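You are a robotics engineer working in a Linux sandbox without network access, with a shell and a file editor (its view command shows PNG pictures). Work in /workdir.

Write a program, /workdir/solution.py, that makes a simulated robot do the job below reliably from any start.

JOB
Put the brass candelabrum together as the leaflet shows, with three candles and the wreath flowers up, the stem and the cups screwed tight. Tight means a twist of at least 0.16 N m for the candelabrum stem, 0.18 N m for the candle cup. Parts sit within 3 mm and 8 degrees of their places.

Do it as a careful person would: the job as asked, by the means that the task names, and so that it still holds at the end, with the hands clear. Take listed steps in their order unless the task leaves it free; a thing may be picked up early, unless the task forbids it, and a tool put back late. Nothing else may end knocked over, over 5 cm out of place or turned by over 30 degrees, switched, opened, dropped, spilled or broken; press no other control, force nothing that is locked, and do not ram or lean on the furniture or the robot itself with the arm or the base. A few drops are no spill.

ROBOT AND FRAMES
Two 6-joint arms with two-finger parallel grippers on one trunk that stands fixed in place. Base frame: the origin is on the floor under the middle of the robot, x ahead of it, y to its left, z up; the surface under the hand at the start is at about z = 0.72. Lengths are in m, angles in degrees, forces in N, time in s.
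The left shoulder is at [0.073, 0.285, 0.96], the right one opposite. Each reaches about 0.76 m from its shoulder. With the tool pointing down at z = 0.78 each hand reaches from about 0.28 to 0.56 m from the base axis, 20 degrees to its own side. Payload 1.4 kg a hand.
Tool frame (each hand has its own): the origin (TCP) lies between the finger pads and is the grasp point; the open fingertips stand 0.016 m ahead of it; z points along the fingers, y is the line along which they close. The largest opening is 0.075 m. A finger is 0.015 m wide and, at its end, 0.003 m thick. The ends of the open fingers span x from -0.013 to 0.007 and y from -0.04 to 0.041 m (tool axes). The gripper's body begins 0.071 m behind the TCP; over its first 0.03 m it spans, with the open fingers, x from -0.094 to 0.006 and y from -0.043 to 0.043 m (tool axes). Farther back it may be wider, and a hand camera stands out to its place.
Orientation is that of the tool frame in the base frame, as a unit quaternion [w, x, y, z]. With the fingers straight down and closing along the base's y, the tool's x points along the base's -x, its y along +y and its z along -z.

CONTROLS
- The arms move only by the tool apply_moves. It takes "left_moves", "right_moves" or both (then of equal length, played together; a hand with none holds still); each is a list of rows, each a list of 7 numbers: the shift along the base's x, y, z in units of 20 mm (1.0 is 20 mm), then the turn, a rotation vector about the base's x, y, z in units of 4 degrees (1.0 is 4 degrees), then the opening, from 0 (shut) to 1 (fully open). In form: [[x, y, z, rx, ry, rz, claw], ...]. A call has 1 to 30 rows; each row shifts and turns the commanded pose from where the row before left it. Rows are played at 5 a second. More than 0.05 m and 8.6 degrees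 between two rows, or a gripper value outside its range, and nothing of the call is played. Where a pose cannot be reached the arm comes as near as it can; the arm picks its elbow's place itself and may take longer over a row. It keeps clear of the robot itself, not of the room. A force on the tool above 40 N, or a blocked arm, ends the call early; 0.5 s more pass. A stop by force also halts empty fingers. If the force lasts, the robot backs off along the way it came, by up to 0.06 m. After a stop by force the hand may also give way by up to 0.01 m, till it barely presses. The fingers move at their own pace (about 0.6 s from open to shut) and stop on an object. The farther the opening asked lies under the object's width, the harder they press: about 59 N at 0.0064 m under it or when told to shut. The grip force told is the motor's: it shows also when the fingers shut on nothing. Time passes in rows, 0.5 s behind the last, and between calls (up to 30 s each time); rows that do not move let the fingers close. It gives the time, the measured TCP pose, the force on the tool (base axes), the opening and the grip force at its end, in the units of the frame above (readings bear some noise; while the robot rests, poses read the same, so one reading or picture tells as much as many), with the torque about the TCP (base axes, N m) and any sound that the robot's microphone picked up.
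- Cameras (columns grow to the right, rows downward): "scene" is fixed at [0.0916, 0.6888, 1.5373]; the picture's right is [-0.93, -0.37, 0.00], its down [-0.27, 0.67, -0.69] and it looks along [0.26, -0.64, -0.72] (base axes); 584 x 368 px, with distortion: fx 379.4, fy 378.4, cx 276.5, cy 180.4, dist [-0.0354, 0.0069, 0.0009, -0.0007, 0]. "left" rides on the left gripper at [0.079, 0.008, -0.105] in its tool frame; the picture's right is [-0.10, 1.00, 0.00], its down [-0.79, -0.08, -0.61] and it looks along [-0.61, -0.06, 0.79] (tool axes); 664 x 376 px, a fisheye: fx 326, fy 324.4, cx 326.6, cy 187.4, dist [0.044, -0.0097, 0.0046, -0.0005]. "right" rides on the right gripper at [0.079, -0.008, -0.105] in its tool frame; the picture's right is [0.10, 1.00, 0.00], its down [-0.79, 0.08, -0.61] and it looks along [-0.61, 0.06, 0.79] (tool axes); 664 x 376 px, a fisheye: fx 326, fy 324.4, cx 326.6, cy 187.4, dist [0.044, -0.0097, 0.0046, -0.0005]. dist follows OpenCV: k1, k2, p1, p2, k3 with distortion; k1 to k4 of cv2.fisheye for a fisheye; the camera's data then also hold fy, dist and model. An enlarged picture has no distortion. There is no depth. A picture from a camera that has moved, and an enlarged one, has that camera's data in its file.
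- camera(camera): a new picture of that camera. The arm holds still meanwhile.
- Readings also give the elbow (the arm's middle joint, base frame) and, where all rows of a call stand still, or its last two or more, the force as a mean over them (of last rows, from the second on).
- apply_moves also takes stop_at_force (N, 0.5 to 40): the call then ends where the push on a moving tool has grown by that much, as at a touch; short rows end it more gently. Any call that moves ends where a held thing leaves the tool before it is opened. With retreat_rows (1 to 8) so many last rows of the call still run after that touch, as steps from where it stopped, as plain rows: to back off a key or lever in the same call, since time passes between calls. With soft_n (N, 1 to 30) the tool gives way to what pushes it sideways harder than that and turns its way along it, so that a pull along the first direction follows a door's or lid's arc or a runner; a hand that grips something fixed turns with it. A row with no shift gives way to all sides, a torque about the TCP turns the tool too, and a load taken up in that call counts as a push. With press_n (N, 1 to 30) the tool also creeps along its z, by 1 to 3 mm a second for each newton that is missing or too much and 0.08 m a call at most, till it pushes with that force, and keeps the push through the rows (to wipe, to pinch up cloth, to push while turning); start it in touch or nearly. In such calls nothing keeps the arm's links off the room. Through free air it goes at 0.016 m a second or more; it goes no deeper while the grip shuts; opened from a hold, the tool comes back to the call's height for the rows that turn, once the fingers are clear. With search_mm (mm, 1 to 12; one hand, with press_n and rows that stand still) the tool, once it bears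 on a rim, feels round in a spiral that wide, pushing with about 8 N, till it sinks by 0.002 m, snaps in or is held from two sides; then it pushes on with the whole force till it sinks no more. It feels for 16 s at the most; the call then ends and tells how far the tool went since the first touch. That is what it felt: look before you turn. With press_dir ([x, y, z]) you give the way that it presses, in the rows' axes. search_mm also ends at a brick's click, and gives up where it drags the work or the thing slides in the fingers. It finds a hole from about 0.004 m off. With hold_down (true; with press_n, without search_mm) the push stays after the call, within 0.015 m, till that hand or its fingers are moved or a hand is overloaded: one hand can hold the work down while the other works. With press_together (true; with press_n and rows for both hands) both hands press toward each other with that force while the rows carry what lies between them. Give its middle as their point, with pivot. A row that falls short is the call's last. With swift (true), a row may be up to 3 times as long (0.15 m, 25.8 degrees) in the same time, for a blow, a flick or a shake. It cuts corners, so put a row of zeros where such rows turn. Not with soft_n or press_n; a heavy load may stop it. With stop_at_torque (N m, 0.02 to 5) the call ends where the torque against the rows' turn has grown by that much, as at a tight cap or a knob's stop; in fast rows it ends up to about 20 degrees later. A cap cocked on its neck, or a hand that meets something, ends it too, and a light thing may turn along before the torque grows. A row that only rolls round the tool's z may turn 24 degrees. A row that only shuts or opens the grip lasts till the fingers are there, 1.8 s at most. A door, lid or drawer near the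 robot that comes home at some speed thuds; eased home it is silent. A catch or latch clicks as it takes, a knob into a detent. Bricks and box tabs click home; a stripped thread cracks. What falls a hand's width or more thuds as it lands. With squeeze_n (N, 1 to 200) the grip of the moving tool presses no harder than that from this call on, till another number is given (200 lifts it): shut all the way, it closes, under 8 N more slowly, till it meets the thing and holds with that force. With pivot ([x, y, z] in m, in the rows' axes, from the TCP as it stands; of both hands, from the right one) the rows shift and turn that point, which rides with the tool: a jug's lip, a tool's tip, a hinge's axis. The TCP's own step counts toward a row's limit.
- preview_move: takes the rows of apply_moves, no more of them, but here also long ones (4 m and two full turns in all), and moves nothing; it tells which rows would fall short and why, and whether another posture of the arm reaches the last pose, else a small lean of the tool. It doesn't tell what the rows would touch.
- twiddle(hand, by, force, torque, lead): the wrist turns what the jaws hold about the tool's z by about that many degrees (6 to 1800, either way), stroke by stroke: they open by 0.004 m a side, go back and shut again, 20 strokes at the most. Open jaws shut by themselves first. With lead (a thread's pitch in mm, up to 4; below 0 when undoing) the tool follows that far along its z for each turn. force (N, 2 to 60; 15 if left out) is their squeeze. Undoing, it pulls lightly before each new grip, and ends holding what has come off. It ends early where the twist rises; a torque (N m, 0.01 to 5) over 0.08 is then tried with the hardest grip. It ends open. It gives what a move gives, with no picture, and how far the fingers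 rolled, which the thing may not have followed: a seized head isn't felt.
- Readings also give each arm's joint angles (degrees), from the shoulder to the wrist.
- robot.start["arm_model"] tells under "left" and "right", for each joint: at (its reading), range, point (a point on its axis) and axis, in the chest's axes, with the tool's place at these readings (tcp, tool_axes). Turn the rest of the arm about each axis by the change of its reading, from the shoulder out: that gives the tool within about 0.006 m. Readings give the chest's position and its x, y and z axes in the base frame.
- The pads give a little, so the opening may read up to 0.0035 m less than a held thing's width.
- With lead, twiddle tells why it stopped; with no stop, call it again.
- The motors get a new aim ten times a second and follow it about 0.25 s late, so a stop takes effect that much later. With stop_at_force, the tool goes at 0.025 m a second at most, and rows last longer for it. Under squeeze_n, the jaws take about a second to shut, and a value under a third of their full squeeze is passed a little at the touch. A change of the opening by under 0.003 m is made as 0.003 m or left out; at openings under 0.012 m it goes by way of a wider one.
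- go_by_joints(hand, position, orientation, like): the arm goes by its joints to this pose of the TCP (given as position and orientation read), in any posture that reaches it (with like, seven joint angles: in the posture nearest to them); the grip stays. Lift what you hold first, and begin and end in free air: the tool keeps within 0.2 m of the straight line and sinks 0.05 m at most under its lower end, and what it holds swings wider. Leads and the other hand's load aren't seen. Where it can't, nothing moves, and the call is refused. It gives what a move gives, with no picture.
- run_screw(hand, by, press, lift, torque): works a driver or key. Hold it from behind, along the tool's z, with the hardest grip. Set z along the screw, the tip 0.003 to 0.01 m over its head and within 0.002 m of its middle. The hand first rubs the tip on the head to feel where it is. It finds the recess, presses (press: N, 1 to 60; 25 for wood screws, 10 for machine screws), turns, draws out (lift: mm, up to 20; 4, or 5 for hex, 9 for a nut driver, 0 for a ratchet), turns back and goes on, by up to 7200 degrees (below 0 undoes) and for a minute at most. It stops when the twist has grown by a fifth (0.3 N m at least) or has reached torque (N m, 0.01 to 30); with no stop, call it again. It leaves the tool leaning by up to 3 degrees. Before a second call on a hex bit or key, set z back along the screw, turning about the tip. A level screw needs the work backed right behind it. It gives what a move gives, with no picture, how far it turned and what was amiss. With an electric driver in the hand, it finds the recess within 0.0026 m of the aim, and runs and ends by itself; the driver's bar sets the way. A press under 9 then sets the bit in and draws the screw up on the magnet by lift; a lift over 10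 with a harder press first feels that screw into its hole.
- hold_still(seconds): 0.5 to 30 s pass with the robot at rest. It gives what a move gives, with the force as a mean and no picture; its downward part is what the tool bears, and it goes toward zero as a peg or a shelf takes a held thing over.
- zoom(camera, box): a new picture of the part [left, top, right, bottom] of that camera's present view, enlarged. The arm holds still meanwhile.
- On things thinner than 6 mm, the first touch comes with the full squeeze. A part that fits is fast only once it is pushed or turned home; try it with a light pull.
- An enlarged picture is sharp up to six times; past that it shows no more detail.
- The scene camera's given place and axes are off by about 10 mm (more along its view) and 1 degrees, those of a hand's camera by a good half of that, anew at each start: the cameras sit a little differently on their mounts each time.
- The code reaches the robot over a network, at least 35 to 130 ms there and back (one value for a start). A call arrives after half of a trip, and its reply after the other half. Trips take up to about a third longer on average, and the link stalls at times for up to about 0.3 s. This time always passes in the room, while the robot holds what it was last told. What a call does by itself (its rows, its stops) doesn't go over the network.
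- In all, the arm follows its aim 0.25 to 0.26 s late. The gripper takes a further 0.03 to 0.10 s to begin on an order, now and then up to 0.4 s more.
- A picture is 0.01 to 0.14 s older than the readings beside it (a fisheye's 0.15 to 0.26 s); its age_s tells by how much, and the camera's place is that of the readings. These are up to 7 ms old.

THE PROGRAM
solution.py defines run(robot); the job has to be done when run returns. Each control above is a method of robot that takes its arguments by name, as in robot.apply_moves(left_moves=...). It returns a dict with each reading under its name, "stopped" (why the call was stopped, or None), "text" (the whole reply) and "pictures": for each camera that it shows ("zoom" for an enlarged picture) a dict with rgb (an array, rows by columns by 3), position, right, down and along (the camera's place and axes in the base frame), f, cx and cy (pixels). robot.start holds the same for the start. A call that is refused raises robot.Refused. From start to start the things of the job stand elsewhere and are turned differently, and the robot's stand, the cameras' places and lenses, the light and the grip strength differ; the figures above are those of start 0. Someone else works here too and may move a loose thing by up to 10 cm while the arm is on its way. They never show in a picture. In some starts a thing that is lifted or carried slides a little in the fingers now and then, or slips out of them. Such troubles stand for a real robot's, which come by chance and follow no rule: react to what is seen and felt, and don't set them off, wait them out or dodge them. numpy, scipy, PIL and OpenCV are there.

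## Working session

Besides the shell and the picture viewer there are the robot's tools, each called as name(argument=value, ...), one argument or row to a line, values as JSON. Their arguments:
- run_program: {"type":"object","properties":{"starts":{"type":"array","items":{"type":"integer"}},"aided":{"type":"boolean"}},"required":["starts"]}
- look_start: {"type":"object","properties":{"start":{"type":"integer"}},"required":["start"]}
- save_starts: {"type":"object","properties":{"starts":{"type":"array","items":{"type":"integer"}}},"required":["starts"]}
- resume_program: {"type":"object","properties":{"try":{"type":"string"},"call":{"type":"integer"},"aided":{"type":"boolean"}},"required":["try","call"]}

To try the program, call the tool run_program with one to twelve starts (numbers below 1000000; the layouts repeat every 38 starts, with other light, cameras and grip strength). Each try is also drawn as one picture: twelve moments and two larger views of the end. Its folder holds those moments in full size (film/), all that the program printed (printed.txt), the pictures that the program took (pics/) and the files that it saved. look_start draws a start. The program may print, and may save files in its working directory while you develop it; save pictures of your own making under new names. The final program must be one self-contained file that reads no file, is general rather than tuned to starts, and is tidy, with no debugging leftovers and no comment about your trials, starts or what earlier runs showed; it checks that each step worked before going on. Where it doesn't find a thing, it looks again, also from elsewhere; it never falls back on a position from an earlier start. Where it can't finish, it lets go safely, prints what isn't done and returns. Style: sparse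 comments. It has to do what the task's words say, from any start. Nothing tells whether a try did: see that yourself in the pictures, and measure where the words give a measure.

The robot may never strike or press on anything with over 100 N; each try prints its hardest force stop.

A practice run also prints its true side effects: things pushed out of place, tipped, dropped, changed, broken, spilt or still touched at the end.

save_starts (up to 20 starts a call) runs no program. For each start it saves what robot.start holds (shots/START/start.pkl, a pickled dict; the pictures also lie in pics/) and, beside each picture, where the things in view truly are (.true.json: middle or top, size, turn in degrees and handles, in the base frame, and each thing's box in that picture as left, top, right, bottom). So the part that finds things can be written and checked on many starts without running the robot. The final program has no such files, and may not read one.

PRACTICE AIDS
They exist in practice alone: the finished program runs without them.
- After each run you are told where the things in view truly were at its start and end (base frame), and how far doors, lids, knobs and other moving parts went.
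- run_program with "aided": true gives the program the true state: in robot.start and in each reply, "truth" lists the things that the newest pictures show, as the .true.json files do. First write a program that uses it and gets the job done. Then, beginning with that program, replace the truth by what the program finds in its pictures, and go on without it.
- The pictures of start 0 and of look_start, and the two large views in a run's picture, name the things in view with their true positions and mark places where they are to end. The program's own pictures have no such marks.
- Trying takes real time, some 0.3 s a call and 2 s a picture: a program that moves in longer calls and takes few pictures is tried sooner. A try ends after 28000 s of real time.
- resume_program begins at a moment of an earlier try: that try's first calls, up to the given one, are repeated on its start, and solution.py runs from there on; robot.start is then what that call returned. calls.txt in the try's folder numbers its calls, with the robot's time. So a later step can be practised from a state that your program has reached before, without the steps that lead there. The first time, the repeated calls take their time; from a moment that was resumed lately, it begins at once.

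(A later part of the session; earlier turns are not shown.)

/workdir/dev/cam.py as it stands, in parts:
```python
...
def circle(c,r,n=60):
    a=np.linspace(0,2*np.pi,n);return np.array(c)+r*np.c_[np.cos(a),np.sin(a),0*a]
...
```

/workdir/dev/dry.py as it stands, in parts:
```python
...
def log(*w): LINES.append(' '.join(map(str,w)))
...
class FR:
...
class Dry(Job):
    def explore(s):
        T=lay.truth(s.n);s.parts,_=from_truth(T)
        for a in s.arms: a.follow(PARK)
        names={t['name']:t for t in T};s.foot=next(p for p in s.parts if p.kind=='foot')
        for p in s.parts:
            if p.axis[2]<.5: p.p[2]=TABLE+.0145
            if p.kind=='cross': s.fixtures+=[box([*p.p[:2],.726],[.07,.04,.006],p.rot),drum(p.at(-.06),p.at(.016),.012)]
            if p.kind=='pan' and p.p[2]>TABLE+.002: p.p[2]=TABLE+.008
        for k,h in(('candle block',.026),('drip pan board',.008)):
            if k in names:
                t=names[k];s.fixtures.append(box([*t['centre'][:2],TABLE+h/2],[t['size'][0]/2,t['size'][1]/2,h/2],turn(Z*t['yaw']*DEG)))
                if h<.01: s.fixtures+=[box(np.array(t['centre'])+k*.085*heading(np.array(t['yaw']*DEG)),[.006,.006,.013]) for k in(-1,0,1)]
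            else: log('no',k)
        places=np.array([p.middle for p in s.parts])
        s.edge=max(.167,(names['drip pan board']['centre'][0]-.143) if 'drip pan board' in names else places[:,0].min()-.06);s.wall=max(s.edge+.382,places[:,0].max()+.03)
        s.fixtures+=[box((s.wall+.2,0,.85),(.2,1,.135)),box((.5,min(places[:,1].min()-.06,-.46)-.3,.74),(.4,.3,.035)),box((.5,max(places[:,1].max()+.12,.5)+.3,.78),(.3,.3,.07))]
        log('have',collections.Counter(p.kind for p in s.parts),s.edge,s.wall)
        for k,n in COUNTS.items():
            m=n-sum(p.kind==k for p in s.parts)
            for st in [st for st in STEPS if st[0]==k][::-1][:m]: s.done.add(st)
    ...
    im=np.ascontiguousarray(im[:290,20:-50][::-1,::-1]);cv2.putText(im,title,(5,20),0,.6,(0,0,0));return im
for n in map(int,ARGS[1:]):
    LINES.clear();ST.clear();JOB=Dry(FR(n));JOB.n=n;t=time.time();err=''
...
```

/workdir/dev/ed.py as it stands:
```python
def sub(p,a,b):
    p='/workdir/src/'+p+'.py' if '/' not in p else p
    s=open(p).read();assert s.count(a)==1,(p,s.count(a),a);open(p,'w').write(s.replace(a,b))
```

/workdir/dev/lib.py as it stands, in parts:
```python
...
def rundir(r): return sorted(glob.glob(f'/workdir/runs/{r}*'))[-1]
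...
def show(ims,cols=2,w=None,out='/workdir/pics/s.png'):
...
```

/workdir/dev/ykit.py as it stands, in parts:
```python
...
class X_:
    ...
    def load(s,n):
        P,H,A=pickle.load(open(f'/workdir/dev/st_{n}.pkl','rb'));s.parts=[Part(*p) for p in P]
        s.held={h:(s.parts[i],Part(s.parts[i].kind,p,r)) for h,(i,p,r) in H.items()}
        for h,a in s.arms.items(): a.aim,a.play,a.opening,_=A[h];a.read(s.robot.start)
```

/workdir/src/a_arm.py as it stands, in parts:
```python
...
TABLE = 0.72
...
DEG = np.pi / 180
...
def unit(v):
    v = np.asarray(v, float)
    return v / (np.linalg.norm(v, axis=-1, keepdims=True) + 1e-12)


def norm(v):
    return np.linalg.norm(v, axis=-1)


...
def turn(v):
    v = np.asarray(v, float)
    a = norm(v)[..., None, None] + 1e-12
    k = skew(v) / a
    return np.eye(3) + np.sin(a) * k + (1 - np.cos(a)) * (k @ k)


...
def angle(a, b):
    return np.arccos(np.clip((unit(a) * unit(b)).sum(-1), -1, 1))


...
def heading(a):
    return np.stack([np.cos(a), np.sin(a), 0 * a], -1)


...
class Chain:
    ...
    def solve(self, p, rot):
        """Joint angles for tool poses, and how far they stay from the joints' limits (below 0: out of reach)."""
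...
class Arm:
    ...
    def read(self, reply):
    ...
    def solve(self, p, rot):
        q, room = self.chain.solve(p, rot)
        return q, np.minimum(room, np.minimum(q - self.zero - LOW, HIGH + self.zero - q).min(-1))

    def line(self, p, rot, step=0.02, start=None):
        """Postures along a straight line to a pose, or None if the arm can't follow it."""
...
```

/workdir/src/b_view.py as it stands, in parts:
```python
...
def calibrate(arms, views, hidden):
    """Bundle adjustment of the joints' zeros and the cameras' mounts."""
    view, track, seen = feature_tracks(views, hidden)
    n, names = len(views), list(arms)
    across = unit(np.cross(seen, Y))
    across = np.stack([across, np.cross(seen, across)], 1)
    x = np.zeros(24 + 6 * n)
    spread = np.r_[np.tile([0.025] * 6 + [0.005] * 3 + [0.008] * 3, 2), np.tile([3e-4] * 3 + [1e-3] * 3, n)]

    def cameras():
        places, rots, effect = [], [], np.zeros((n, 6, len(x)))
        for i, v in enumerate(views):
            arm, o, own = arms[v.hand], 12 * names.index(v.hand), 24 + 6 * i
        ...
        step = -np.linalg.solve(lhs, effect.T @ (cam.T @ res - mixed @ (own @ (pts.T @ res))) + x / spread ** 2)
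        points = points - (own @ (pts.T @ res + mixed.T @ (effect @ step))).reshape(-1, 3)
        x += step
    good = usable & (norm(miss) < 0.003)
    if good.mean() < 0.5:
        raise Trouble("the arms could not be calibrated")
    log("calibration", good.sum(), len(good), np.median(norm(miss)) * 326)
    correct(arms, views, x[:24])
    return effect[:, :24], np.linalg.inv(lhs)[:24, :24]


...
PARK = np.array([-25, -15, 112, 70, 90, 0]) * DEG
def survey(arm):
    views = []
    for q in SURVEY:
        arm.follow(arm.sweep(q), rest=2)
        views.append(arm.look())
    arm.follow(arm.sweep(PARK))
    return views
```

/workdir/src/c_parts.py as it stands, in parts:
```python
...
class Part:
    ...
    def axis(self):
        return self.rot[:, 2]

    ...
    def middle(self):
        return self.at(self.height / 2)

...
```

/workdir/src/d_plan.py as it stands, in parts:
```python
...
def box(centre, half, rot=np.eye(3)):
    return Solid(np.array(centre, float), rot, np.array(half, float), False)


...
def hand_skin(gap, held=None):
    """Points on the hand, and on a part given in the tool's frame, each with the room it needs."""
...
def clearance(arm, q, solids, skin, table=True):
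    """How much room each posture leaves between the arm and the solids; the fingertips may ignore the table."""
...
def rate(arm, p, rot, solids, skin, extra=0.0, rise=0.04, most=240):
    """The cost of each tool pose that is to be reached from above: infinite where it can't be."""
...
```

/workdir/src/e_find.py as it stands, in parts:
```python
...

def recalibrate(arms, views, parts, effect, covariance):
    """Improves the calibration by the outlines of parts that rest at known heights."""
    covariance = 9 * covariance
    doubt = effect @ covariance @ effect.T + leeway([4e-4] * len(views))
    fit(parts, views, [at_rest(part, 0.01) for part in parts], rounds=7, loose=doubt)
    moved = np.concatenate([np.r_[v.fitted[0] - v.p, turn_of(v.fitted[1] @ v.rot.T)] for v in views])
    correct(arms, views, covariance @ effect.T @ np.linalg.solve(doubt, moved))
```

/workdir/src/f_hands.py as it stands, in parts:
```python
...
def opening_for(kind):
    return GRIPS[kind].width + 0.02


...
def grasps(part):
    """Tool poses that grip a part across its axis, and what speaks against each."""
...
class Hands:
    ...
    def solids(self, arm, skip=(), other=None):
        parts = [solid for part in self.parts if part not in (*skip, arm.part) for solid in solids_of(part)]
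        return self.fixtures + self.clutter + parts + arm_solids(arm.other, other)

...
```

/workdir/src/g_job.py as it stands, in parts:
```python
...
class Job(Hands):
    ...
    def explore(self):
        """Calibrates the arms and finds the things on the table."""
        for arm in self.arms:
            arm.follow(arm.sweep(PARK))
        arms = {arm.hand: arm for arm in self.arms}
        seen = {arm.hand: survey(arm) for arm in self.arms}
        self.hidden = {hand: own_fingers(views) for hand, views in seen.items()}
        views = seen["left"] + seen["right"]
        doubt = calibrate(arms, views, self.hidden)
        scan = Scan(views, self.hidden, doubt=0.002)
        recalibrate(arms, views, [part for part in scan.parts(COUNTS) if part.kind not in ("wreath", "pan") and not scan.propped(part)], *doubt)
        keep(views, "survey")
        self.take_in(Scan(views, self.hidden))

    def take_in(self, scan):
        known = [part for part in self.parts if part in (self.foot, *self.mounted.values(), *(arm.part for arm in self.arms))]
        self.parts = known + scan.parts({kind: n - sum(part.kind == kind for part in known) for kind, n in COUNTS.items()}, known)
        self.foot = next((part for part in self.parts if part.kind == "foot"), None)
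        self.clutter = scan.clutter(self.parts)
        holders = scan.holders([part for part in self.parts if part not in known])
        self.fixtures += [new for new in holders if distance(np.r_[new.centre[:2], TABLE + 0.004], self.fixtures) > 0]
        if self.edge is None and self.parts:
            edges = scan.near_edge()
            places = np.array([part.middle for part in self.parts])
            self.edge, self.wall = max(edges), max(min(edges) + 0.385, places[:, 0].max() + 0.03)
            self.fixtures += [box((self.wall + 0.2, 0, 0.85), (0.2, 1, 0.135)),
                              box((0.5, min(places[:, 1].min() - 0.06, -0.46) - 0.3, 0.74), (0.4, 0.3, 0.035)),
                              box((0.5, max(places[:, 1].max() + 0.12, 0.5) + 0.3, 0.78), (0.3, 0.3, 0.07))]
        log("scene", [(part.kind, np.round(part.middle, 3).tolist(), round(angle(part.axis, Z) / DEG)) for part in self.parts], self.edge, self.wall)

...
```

View /workdir/pics/s.png

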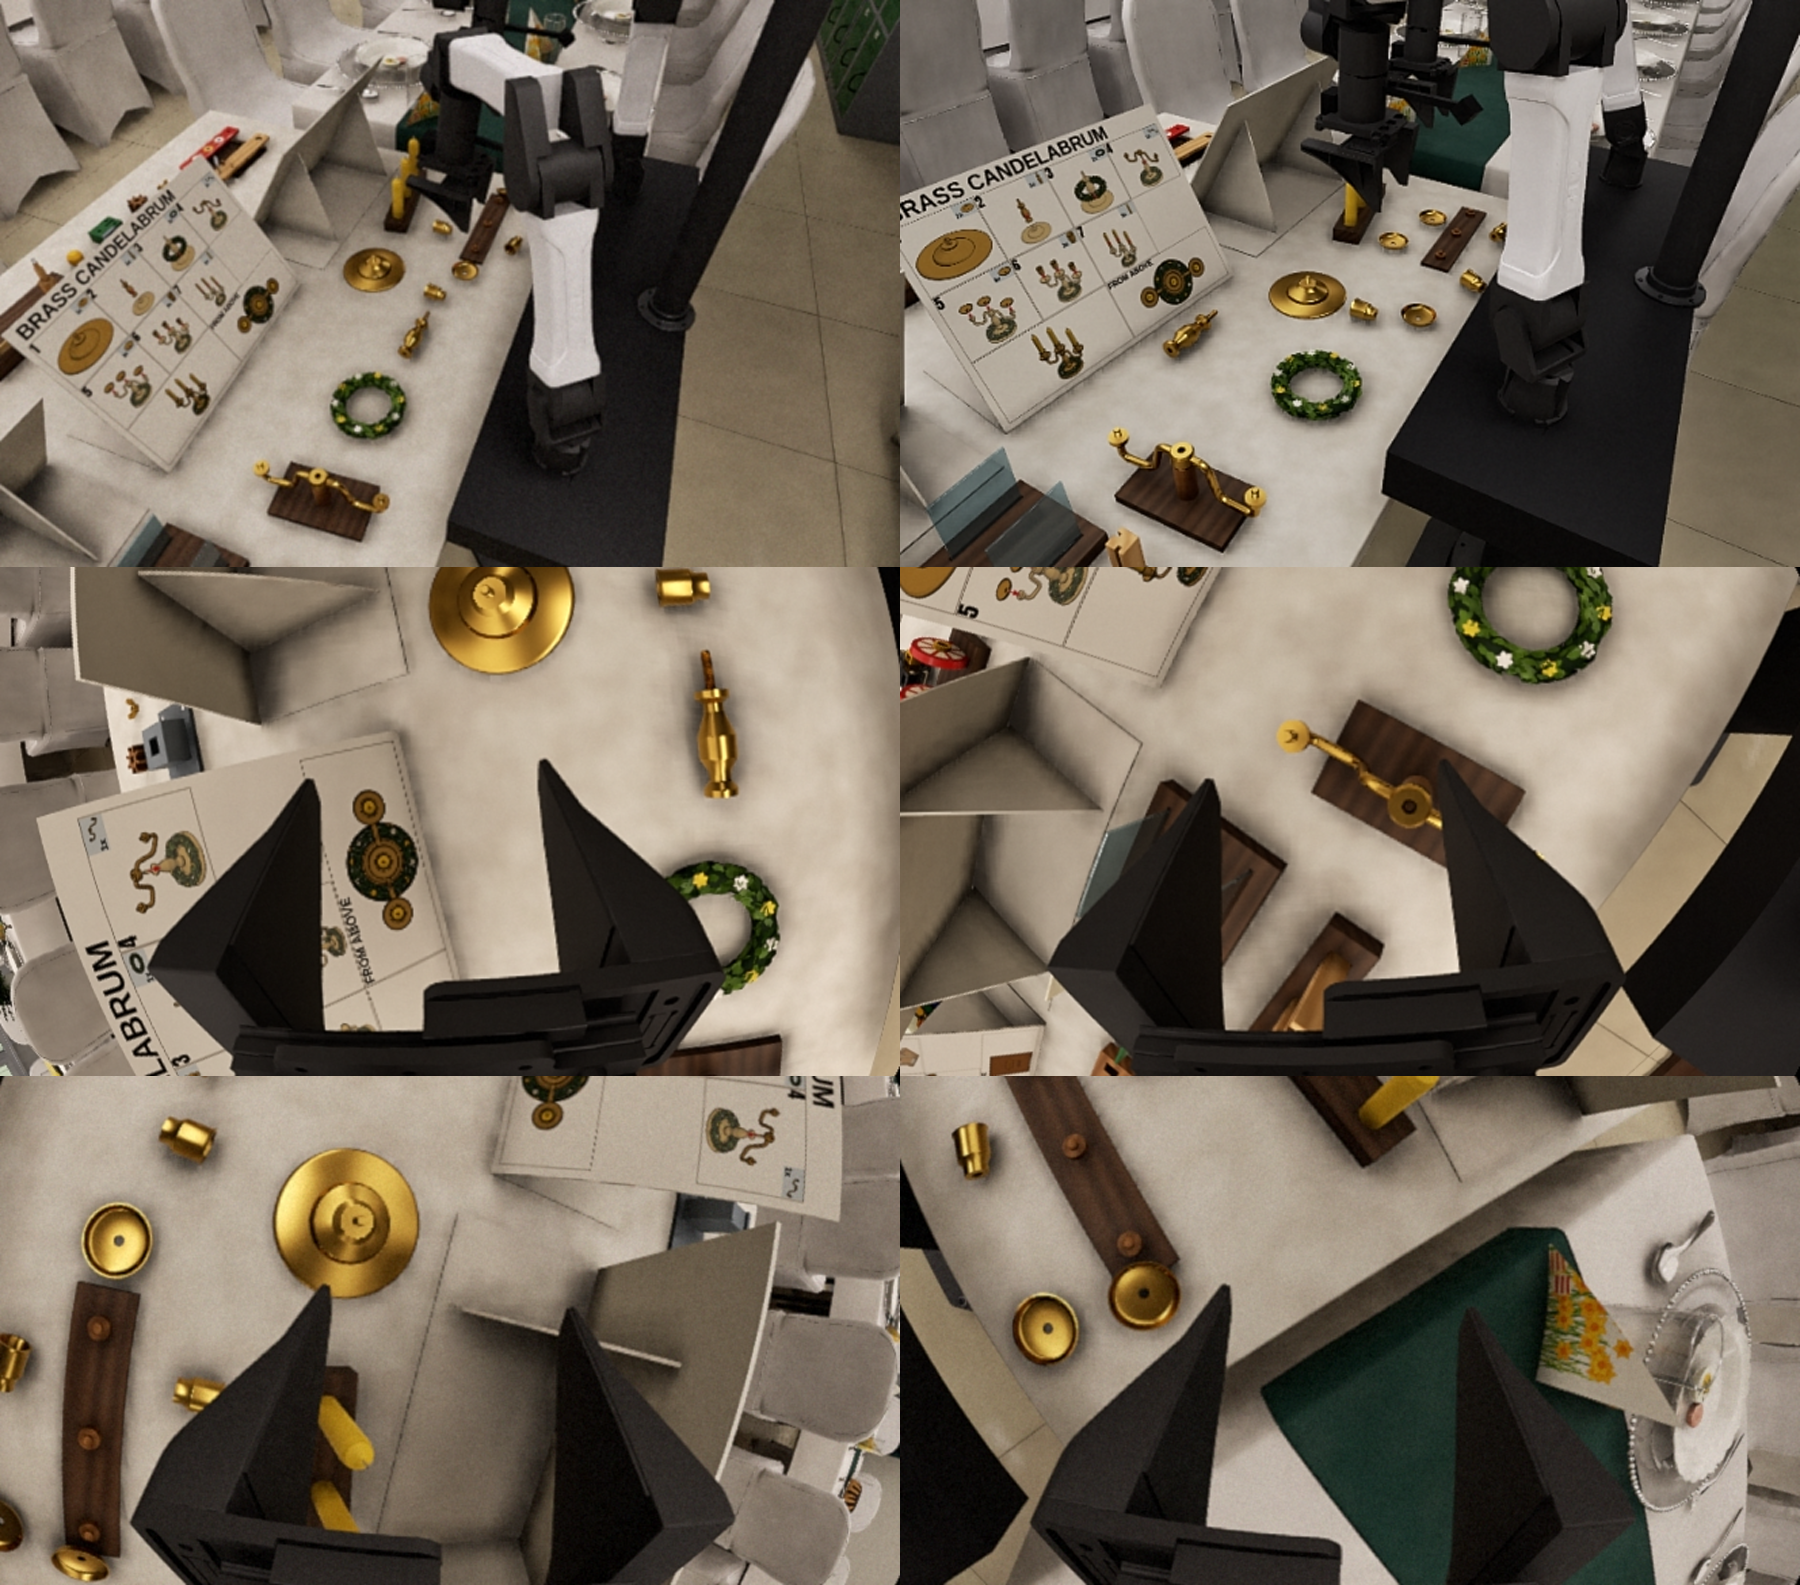

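```bash
cd /workdir && cat dev/plot.py | head -20 && python3 - <<'E'
exec(open('/workdir/dev/lib.py').read())
ims=[]
for k in (0,2,4,6,7,8):
    S=pickle.load(open(rundir(f'042_start{k}')+'/survey.pkl','rb'));P=S['points']
    if isinstance(P,tuple): P=P[0]
    P=P[(P[:,0]>.4)&(P[:,0]<.9)&(P[:,2]>.70)&(P[:,2]<1.02)]
    a=np.full((330,1000,3),255,np.uint8)
    for x in np.arange(.4,.9,.05): cv2.line(a,(int((x-.4)*1000),0),(int((x-.4)*1000),330),(220,220,220));cv2.line(a,(500,int((.9-x)*600)),(1000,int((.9-x)*600)),(220,220,220))
    for p in P:
        c=(255,0,0) if p[1]<0 else (0,0,255)
        cv2.circle(a,(int((p[0]-.4)*1000),int((1.02-p[2])*1000)),1,c,-1)
        if p[2]>.74: cv2.circle(a,(int(750-p[1]*400),int((.9-(p[0]-(p[2]-.72)*.577))*600)),1,c,-1)
    ims.append(a)
show(ims,2)
E
```

```text
import numpy as np,cv2
def panel(series,w=400,h=300,title='',xl=None,yl=None,line=True):
    im=np.full((h,w,3),255,np.uint8);X=np.concatenate([s[0] for s in series]);Y=np.concatenate([s[1] for s in series])
    xl=xl or (X.min(),X.max()+1e-9);yl=yl or (Y.min(),Y.max()+1e-9)
    f=lambda x,y:np.c_[30+(np.array(x)-xl[0])/(xl[1]-xl[0])*(w-40),h-20-(np.array(y)-yl[0])/(yl[1]-yl[0])*(h-40)].astype(np.int32)
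    for lim,ax in((xl,0),(yl,1)):
        st=10**np.floor(np.log10((lim[1]-lim[0])/3));st*=[1,2,5][int((lim[1]-lim[0])/st>8)+int((lim[1]-lim[0])/st>16)]
        for t in np.arange(np.ceil(lim[0]/st)*st,lim[1],st):
            a=f([t,t],yl) if ax==0 else f(xl,[t,t]);cv2.line(im,tuple(a[0]),tuple(a[1]),(150,150,150) if abs(t)<1e-9 else (225,225,225))
            cv2.putText(im,'%g'%round(t,6),(a[0][0]-8,h-5) if ax==0 else (0,a[0][1]+3),0,.32,(0,0,0))
    for s,c in zip(series,[(220,0,0),(0,0,220),(0,150,0),(200,120,0),(150,0,150),(0,150,150)]*5):
        P=f(*s)
        if line: cv2.polylines(im,[P],False,c,1,cv2.LINE_AA)
        for p in P: cv2.circle(im,tuple(p),2,c,-1)
    cv2.putText(im,title,(35,13),0,.45,(0,0,0));return im
```

View /workdir/pics/s.png

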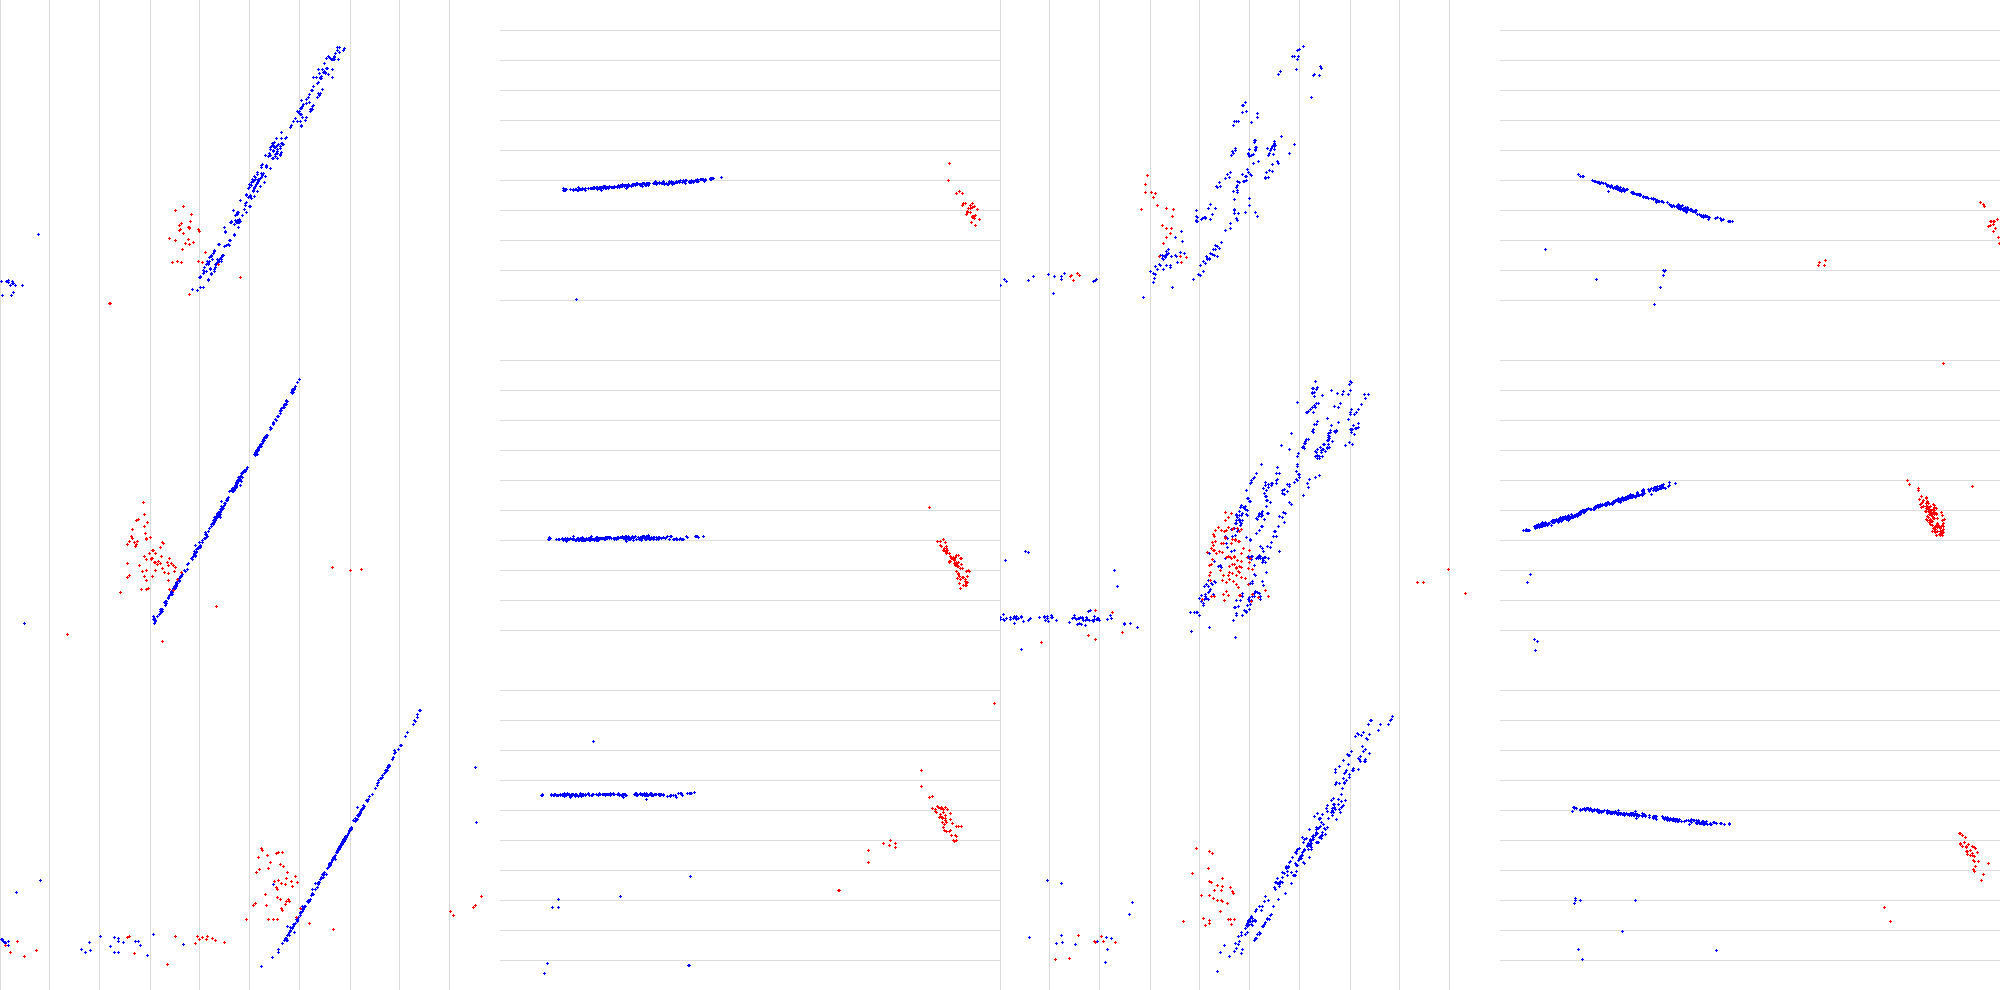

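```bash
cd /workdir && python3 - <<'E'
exec(open('dev/ed.py').read())
sub('b_view','''    """Bundle adjustment of the joints' zeros and the cameras' mounts."""''','''    """Bundle adjustment of the joints' zeros and the cameras' mounts.

    Returns the points of the room, and how the corrections move the views with their covariance.
    """''')
sub('b_view','return effect[:, :24], np.linalg.inv(lhs)[:24, :24]','return points[np.bincount(track, good) >= 3], effect[:, :24], np.linalg.inv(lhs)[:24, :24]')
sub('e_find','''def recalibrate(''','''def leaflet(points):
    """A solid for the leaflet, which leans back and bears most of the points found above the table."""
    points = points[(points[:, 2] > TABLE + 0.025) & (norm(points - [0.65, 0.25, 0.85]) < 0.4)]
    rots = turn(np.outer(np.arange(-30, 30, 0.5) * DEG, Z)) @ turn(Y * 30 * DEG)
    depths = points @ rots[:, :, 0].T
    on = np.abs(depths - np.median(depths, 0)) < 0.004
    k = on.sum(0).argmax()
    own = points[on[:, k]] @ rots[k]
    centre = rots[k] @ (own.min(0) + own.max(0)) / 2
    return box(centre + rots[k][:, 2] * (0.85 - centre[2]) / rots[k][2, 2], (0.007, np.ptp(own[:, 1]) / 2 + 0.05, 0.165), rots[k])


def surroundings(edges, parts):
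    """Solids for the neighbours' easels across the table, and for what stands on both sides."""
    rot = turn(Z * (edges[0] - edges[1]) / 0.54)
    ys = [part.middle[1] for part in parts]
    return [box(rot @ (np.mean(edges) + 0.605, 0, TABLE), (0.2, 1, 0.012), rot),
            box(rot @ (np.mean(edges) + 0.628, 0, 0.85), (0.2, 1, 0.14), rot),
            box((0.5, min(min(ys) - 0.06, -0.46) - 0.3, 0.74), (0.4, 0.3, 0.035)),
            box((0.5, max(max(ys) + 0.12, 0.5) + 0.3, 0.78), (0.3, 0.3, 0.07))]


def recalibrate(''')
sub('g_job','''        doubt = calibrate(arms, views, self.hidden)
''','''        points, *doubt = calibrate(arms, views, self.hidden)
        self.fixtures.append(leaflet(points))
''')
s=open('src/g_job.py').read()
a=s.index("            places = np.array([part.middle for part in self.parts])");b=s.index('        log("scene"')
s=s[:a]+'''            self.edge, self.wall = max(edges), min(edges) + 0.385
            self.fixtures += surroundings(edges, self.parts)
'''+s[b:]
open('src/g_job.py','w').write(s)
s=open('dev/dry.py').read()
a=s.index("        s.edge=max(.167");b=s.index("        log('have'")
s=s[:a]+'''        sh=np.round((names['drip pan board']['centre'][0]-.31)/.05)*.05 if 'drip pan board' in names else np.ceil((places[:,0].max()-.545)/.05)*.05
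        s.edge=.167+max(sh,0);s.wall=s.edge+.385
        s.fixtures+=surroundings([s.edge]*2,s.parts)+[box((s.edge+.39+.075,.3,.85),(.007,.25,.165),turn(Y*30*DEG))]
'''+s[b:]
s=s.replace("for n in map(int,ARGS[1:]):","for n in map(int,ARGS[1:] if __name__=='__main__' else []):")
s=s.replace("            if p.kind=='pan' and p.p[2]>TABLE+.002: p.p[2]=TABLE+.008\n","")
s=s.replace("        places=np.array(","""        if 'drip pan board' in names:
            b=names['drip pan board'];bc=np.array(b['centre']);bx=heading(np.array(b['yaw']*DEG))
            for t in T:
                if t['name']=='drip pan' and t['tilt']>2:
                    p=min(s.parts,key=lambda p:norm(p.middle-t['centre']));d=np.array(t['centre'])-bc;d[2]=0;near=bx*np.clip(d@bx,-.085,.085);out=unit(d-near)
                    p.rot=turn(np.cross(Z,out)*t['tilt']*DEG);p.p=np.array(t['centre'])-p.axis*.0055
        places=np.array(""",1)
open('dev/dry.py','w').write(s)
E
cat > dev/t34.py <<'E'
__name__='x';exec(open('/workdir/dev/dry.py').read())
for n in range(38):
    job=Dry(FR(n));job.n=n;job.explore();out=[]
    for part in job.parts:
        p,rot,ag=grasps(part);best=np.inf;kin=0
        for arm in job.arms:
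            c=rate(arm,p,rot,job.solids(arm,other=PARK),hand_skin(opening_for(part.kind)),ag,most=1000);best=min(best,c.min());kin+=(np.isfinite(ag)&(arm.solve(p,rot)[1]>2*DEG)).sum()
        if best>3: out.append(f"{part.kind} {part.middle[:2].round(2)} yaw {np.arctan2(*part.axis[1::-1])/DEG:.0f} tilt {angle(part.axis,Z)/DEG:.0f} c={best:.1f} kin={kin}")
    print(n,round(job.edge-.167,2),out)
E
python3 dev/t34.py
```

```text
0 0.0 []
1 0.0 []
2 0.0 ['pan [ 0.21 -0.38] yaw 0 tilt 0 c=inf kin=229']
3 0.05 []
4 0.0 []
5 0.0 []
6 0.05 []
7 0.1 []
8 0.05 []
9 0.0 []
10 0.1 ['cup [0.64 0.07] yaw -88 tilt 90 c=inf kin=4']
11 0.05 []
12 0.0 []
13 0.15 []
14 0.0 ['stem [0.53 0.27] yaw -91 tilt 90 c=inf kin=126']
15 0.1 []
16 0.05 []
17 0.05 []
18 0.05 []
19 0.05 []
20 0.0 ['stem [0.53 0.11] yaw -93 tilt 90 c=inf kin=100']
21 0.1 []
22 0.05 []
23 0.05 ['pan [ 0.37 -0.33] yaw 0 tilt 0 c=inf kin=274']
24 0.0 []
25 0.1 []
26 0.0 []
27 0.05 []
28 0.1 []
29 0.05 []
30 0.0 []
31 0.05 []
32 0.0 []
33 0.05 ['cup [ 0.57 -0.47] yaw -156 tilt 90 c=inf kin=30']
34 0.0 []
35 0.0 []
36 0.1 []
37 0.05 []
```

```bash
cd /workdir && cat > dev/t35.py <<'E'
__name__='x';exec(open('/workdir/dev/dry.py').read())
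def why(job,part,top=4):
    p,rot,ag=grasps(part);rows=[]
    for arm in job.arms:
        q,room=arm.solve(p,rot);ok=np.flatnonzero(np.isfinite(ag)&(room>2*DEG));S=job.solids(arm,other=PARK);skin=hand_skin(opening_for(part.kind))
        if not len(ok): continue
        c=clearance(arm,q[ok],S,skin,table=False)
        for k in ok[np.argsort(-c)[:top]]:
            each=[clearance(arm,q[k],[s],skin,table=False) for s in S];j=np.argmin(each);base=clearance(arm,q[k],[],skin,table=False)
            print('   ',arm.hand,'z',rot[k][:,2].round(2),'y',rot[k][:,1].round(2),'x',rot[k][:,0].round(2),'free %.1f base %.1f table %.1f'%(each[j]*1e3,base*1e3,clearance(arm,q[k],[],skin)*1e3),S[j].centre.round(3),S[j].half.round(3),'room',round(room[k]/DEG),'up',round(arm.solve(p[k]+Z*.04,rot[k])[1]/DEG))
if len(ARGS)>0:
  for n,xy in [(2,(.21,-.38)),(10,(.64,.07)),(14,(.53,.27)),(20,(.53,.11)),(23,(.37,-.33)),(33,(.57,-.47))]:
    job=Dry(FR(n));job.n=n;job.explore();part=min(job.parts,key=lambda p:norm(p.middle[:2]-xy));print(n,part.kind,part.middle);why(job,part)
E
python3 dev/t35.py 1; python3 - <<'E'
exec(open('/workdir/dev/lib.py').read())
show([cv2.imread(f'shots/{n}/pics/000_{c}.png')[...,::-1] for n,c in ((14,'scene'),(20,'scene'),(23,'right'),(33,'scene'))],2,800)
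E
```

```text
2 pan [ 0.21  -0.381  0.726]
    left z [-0.06 -0.86 -0.5 ] y [ 1.   -0.07  0.  ] x [ 0.03  0.5  -0.87] free -32.6 base -32.6 table -32.6 [0.398 0.378 0.726] [0.07  0.04  0.006] room 12 up 16
    left z [ 0.09 -0.86 -0.5 ] y [0.99 0.1  0.  ] x [-0.05  0.5  -0.87] free -33.0 base -33.0 table -33.0 [0.398 0.378 0.726] [0.07  0.04  0.006] room 17 up 20
    left z [ 0.24 -0.83 -0.5 ] y [0.96 0.28 0.  ] x [-0.14  0.48 -0.87] free -51.6 base -51.6 table -51.6 [0.398 0.378 0.726] [0.07  0.04  0.006] room 18 up 21
    left z [ 0.38 -0.78 -0.5 ] y [0.9  0.44 0.  ] x [-0.22  0.45 -0.87] free -63.8 base -63.8 table -63.8 [0.398 0.378 0.726] [0.07  0.04  0.006] room 14 up 17
    right z [-0.45 -0.22 -0.87] y [-0.44  0.9   0.  ] x [-0.78 -0.38  0.5 ] free -2.3 base 4.1 table -0.5 [ 0.31  -0.38   0.731] [0.006 0.006 0.013] room 36 up 35
    right z [-0.49  0.12 -0.87] y [0.24 0.97 0.  ] x [-0.84  0.21  0.5 ] free -3.5 base 6.9 table -0.5 [ 0.301 -0.34   0.734] [0.027 0.027 0.006] room 43 up 36
    right z [-0.46  0.2  -0.87] y [0.41 0.91 0.  ] x [-0.79  0.35  0.5 ] free -3.8 base 4.5 table -0.5 [ 0.31  -0.38   0.731] [0.006 0.006 0.013] room 43 up 36
    right z [-0.36  0.35 -0.87] y [0.69 0.72 0.  ] x [-0.62  0.6   0.5 ] free -4.8 base 2.9 table -0.5 [ 0.5   -0.809  0.74 ] [0.4   0.3   0.035] room 43 up 36
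10 cup [0.642  0.067  0.7345]
    left z [ 0.3  -0.56 -0.77] y [-0.94 -0.03 -0.34] x [-0.17 -0.83  0.54] free -12.9 base -7.8 table -7.8 [0.732 0.3   0.85 ] [0.007 0.25  0.165] room 13 up 13
    left z [ 0.28 -0.63 -0.72] y [-0.94 -0.03 -0.34] x [-0.19 -0.77  0.6 ] free -17.1 base -17.1 table -17.1 [0.543 0.47  0.726] [0.07  0.04  0.006] room 13 up 13
    left z [ 0.27 -0.7  -0.66] y [-0.94 -0.03 -0.34] x [-0.22 -0.72  0.66] free -26.3 base -26.3 table -26.3 [0.543 0.47  0.726] [0.07  0.04  0.006] room 11 up 13
    left z [ 0.25 -0.76 -0.6 ] y [-0.94 -0.03 -0.34] x [-0.24 -0.65  0.72] free -35.4 base -35.4 table -35.4 [0.543 0.47  0.726] [0.07  0.04  0.006] room 7 up 12
14 stem [0.532  0.272  0.7345]
    left z [ 0.17  0.08 -0.98] y [-0.98  0.02 -0.17] x [-0.   -1.   -0.09] free -7.3 base 24.0 table -0.5 [0.632 0.3   0.85 ] [0.007 0.25  0.165] room 30 up 30
    left z [ 0.17  0.08 -0.98] y [ 0.98 -0.02  0.17] x [0.   1.   0.09] free -7.3 base 24.0 table -0.5 [0.632 0.3   0.85 ] [0.007 0.25  0.165] room 35 up 35
    left z [ 0.16 -0.34 -0.93] y [-0.98  0.02 -0.17] x [-0.08 -0.94  0.34] free -7.4 base 20.4 table -0.5 [0.632 0.3   0.85 ] [0.007 0.25  0.165] room 40 up 40
    left z [ 0.17  0.17 -0.97] y [ 0.98 -0.02  0.17] x [-0.01  0.99  0.17] free -7.4 base 24.0 table -0.5 [0.632 0.3   0.85 ] [0.007 0.25  0.165] room 37 up 37
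20 stem [0.533  0.11   0.7345]
    left z [ 0.11 -0.58 -0.81] y [ 0.98 -0.05  0.17] x [ 0.14  0.81 -0.56] free -7.2 base 24.0 table -0.5 [0.632 0.3   0.85 ] [0.007 0.25  0.165] room 40 up 40
    left z [ 0.1  -0.65 -0.75] y [ 0.98 -0.05  0.17] x [ 0.15  0.76 -0.63] free -7.3 base 23.1 table -0.5 [0.632 0.3   0.85 ] [0.007 0.25  0.165] room 39 up 39
    left z [ 0.09 -0.71 -0.7 ] y [ 0.98 -0.05  0.17] x [ 0.16  0.7  -0.7 ] free -7.4 base 16.0 table -0.5 [0.632 0.3   0.85 ] [0.007 0.25  0.165] room 37 up 37
    left z [ 0.12 -0.51 -0.85] y [ 0.98 -0.05  0.17] x [ 0.13  0.86 -0.49] free -7.5 base 24.0 table -0.5 [0.632 0.3   0.85 ] [0.007 0.25  0.165] room 41 up 41
    right z [ 0.15  0.76 -0.63] y [-0.98  0.05 -0.17] x [ 0.1  -0.65 -0.75] free -7.2 base 0.1 table -0.5 [0.632 0.3   0.85 ] [0.007 0.25  0.165] room 27 up 27
    right z [ 0.16  0.7  -0.7 ] y [-0.98  0.05 -0.17] x [ 0.09 -0.71 -0.7 ] free -7.4 base 16.0 table -0.5 [0.632 0.3   0.85 ] [0.007 0.25  0.165] room 20 up 19
    right z [ 0.17  0.63 -0.75] y [-0.98  0.05 -0.17] x [ 0.07 -0.77 -0.63] free -7.5 base 23.1 table -0.5 [0.632 0.3   0.85 ] [0.007 0.25  0.165] room 10 up 8
    right z [ 0.04  0.76 -0.64] y [-1.    0.05  0.  ] x [-0.03 -0.64 -0.77] free -8.8 base -0.4 table -0.5 [0.632 0.3   0.85 ] [0.007 0.25  0.165] room 6 up 6
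23 pan [ 0.372 -0.33   0.734]
    left z [ 0.25 -0.83 -0.5 ] y [0.96 0.29 0.  ] x [-0.15  0.48 -0.87] free -27.0 base -27.0 table -27.0 [0.399 0.355 0.726] [0.07  0.04  0.006] room 12 up 15
    left z [ 0.39 -0.77 -0.5 ] y [0.89 0.45 0.  ] x [-0.23  0.45 -0.87] free -27.0 base -27.0 table -27.0 [0.399 0.355 0.726] [0.07  0.04  0.006] room 14 up 17
    left z [ 0.52 -0.69 -0.5 ] y [0.8 0.6 0. ] x [-0.3   0.4  -0.87] free -27.0 base -27.0 table -27.0 [0.399 0.355 0.726] [0.07  0.04  0.006] room 11 up 14
    left z [ 0.11 -0.86 -0.5 ] y [0.99 0.12 0.  ] x [-0.06  0.5  -0.87] free -27.0 base -27.0 table -27.0 [0.399 0.355 0.726] [0.07  0.04  0.006] room 4 up 8
    right z [-0.04 -0.76 -0.64] y [ 1.   -0.05  0.  ] x [ 0.03  0.64 -0.77] free -1.2 base 3.8 table 3.7 [ 0.36  -0.295  0.724] [0.115 0.025 0.004] room 4 up 4
    right z [-0.03 -0.5  -0.87] y [-1.    0.05  0.  ] x [-0.05 -0.86  0.5 ] free -1.3 base 13.7 table 4.5 [ 0.36  -0.295  0.724] [0.115 0.025 0.004] room 49 up 49
    right z [-0.03 -0.64 -0.77] y [ 1.   -0.05  0.  ] x [ 0.04  0.76 -0.64] free -1.4 base 24.0 table 2.9 [ 0.36  -0.295  0.724] [0.115 0.025 0.004] room 13 up 13
    right z [-0.02 -0.34 -0.94] y [-1.    0.05  0.  ] x [-0.05 -0.94  0.34] free -1.5 base 24.0 table 4.0 [ 0.36  -0.295  0.724] [0.115 0.025 0.004] room 43 up 43
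33 cup [ 0.574  -0.467   0.7345]
    right z [ 0.46  0.2  -0.87] y [-0.41  0.91  0.  ] x [-0.79 -0.35 -0.5 ] free -1.4 base 24.0 table -0.5 [ 0.5   -0.832  0.74 ] [0.4   0.3   0.035] room 41 up 39
    right z [ 0.58  0.1  -0.81] y [-0.4   0.9  -0.17] x [-0.71 -0.42 -0.56] free -5.8 base 24.0 table -0.5 [ 0.572 -0.389  0.782] [0.011 0.011 0.056] room 56 up 57
    right z [ 0.45  0.03 -0.89] y [-0.4   0.9  -0.17] x [-0.8  -0.44 -0.42] free -6.3 base 24.0 table -0.5 [ 0.572 -0.389  0.782] [0.011 0.011 0.056] room 47 up 45
    right z [ 0.4   0.34 -0.85] y [-0.4   0.9   0.17] x [-0.83 -0.27 -0.49] free -6.8 base 24.0 table -0.5 [0.845 0.    0.85 ] [0.2  1.   0.14] room 24 up 22
```

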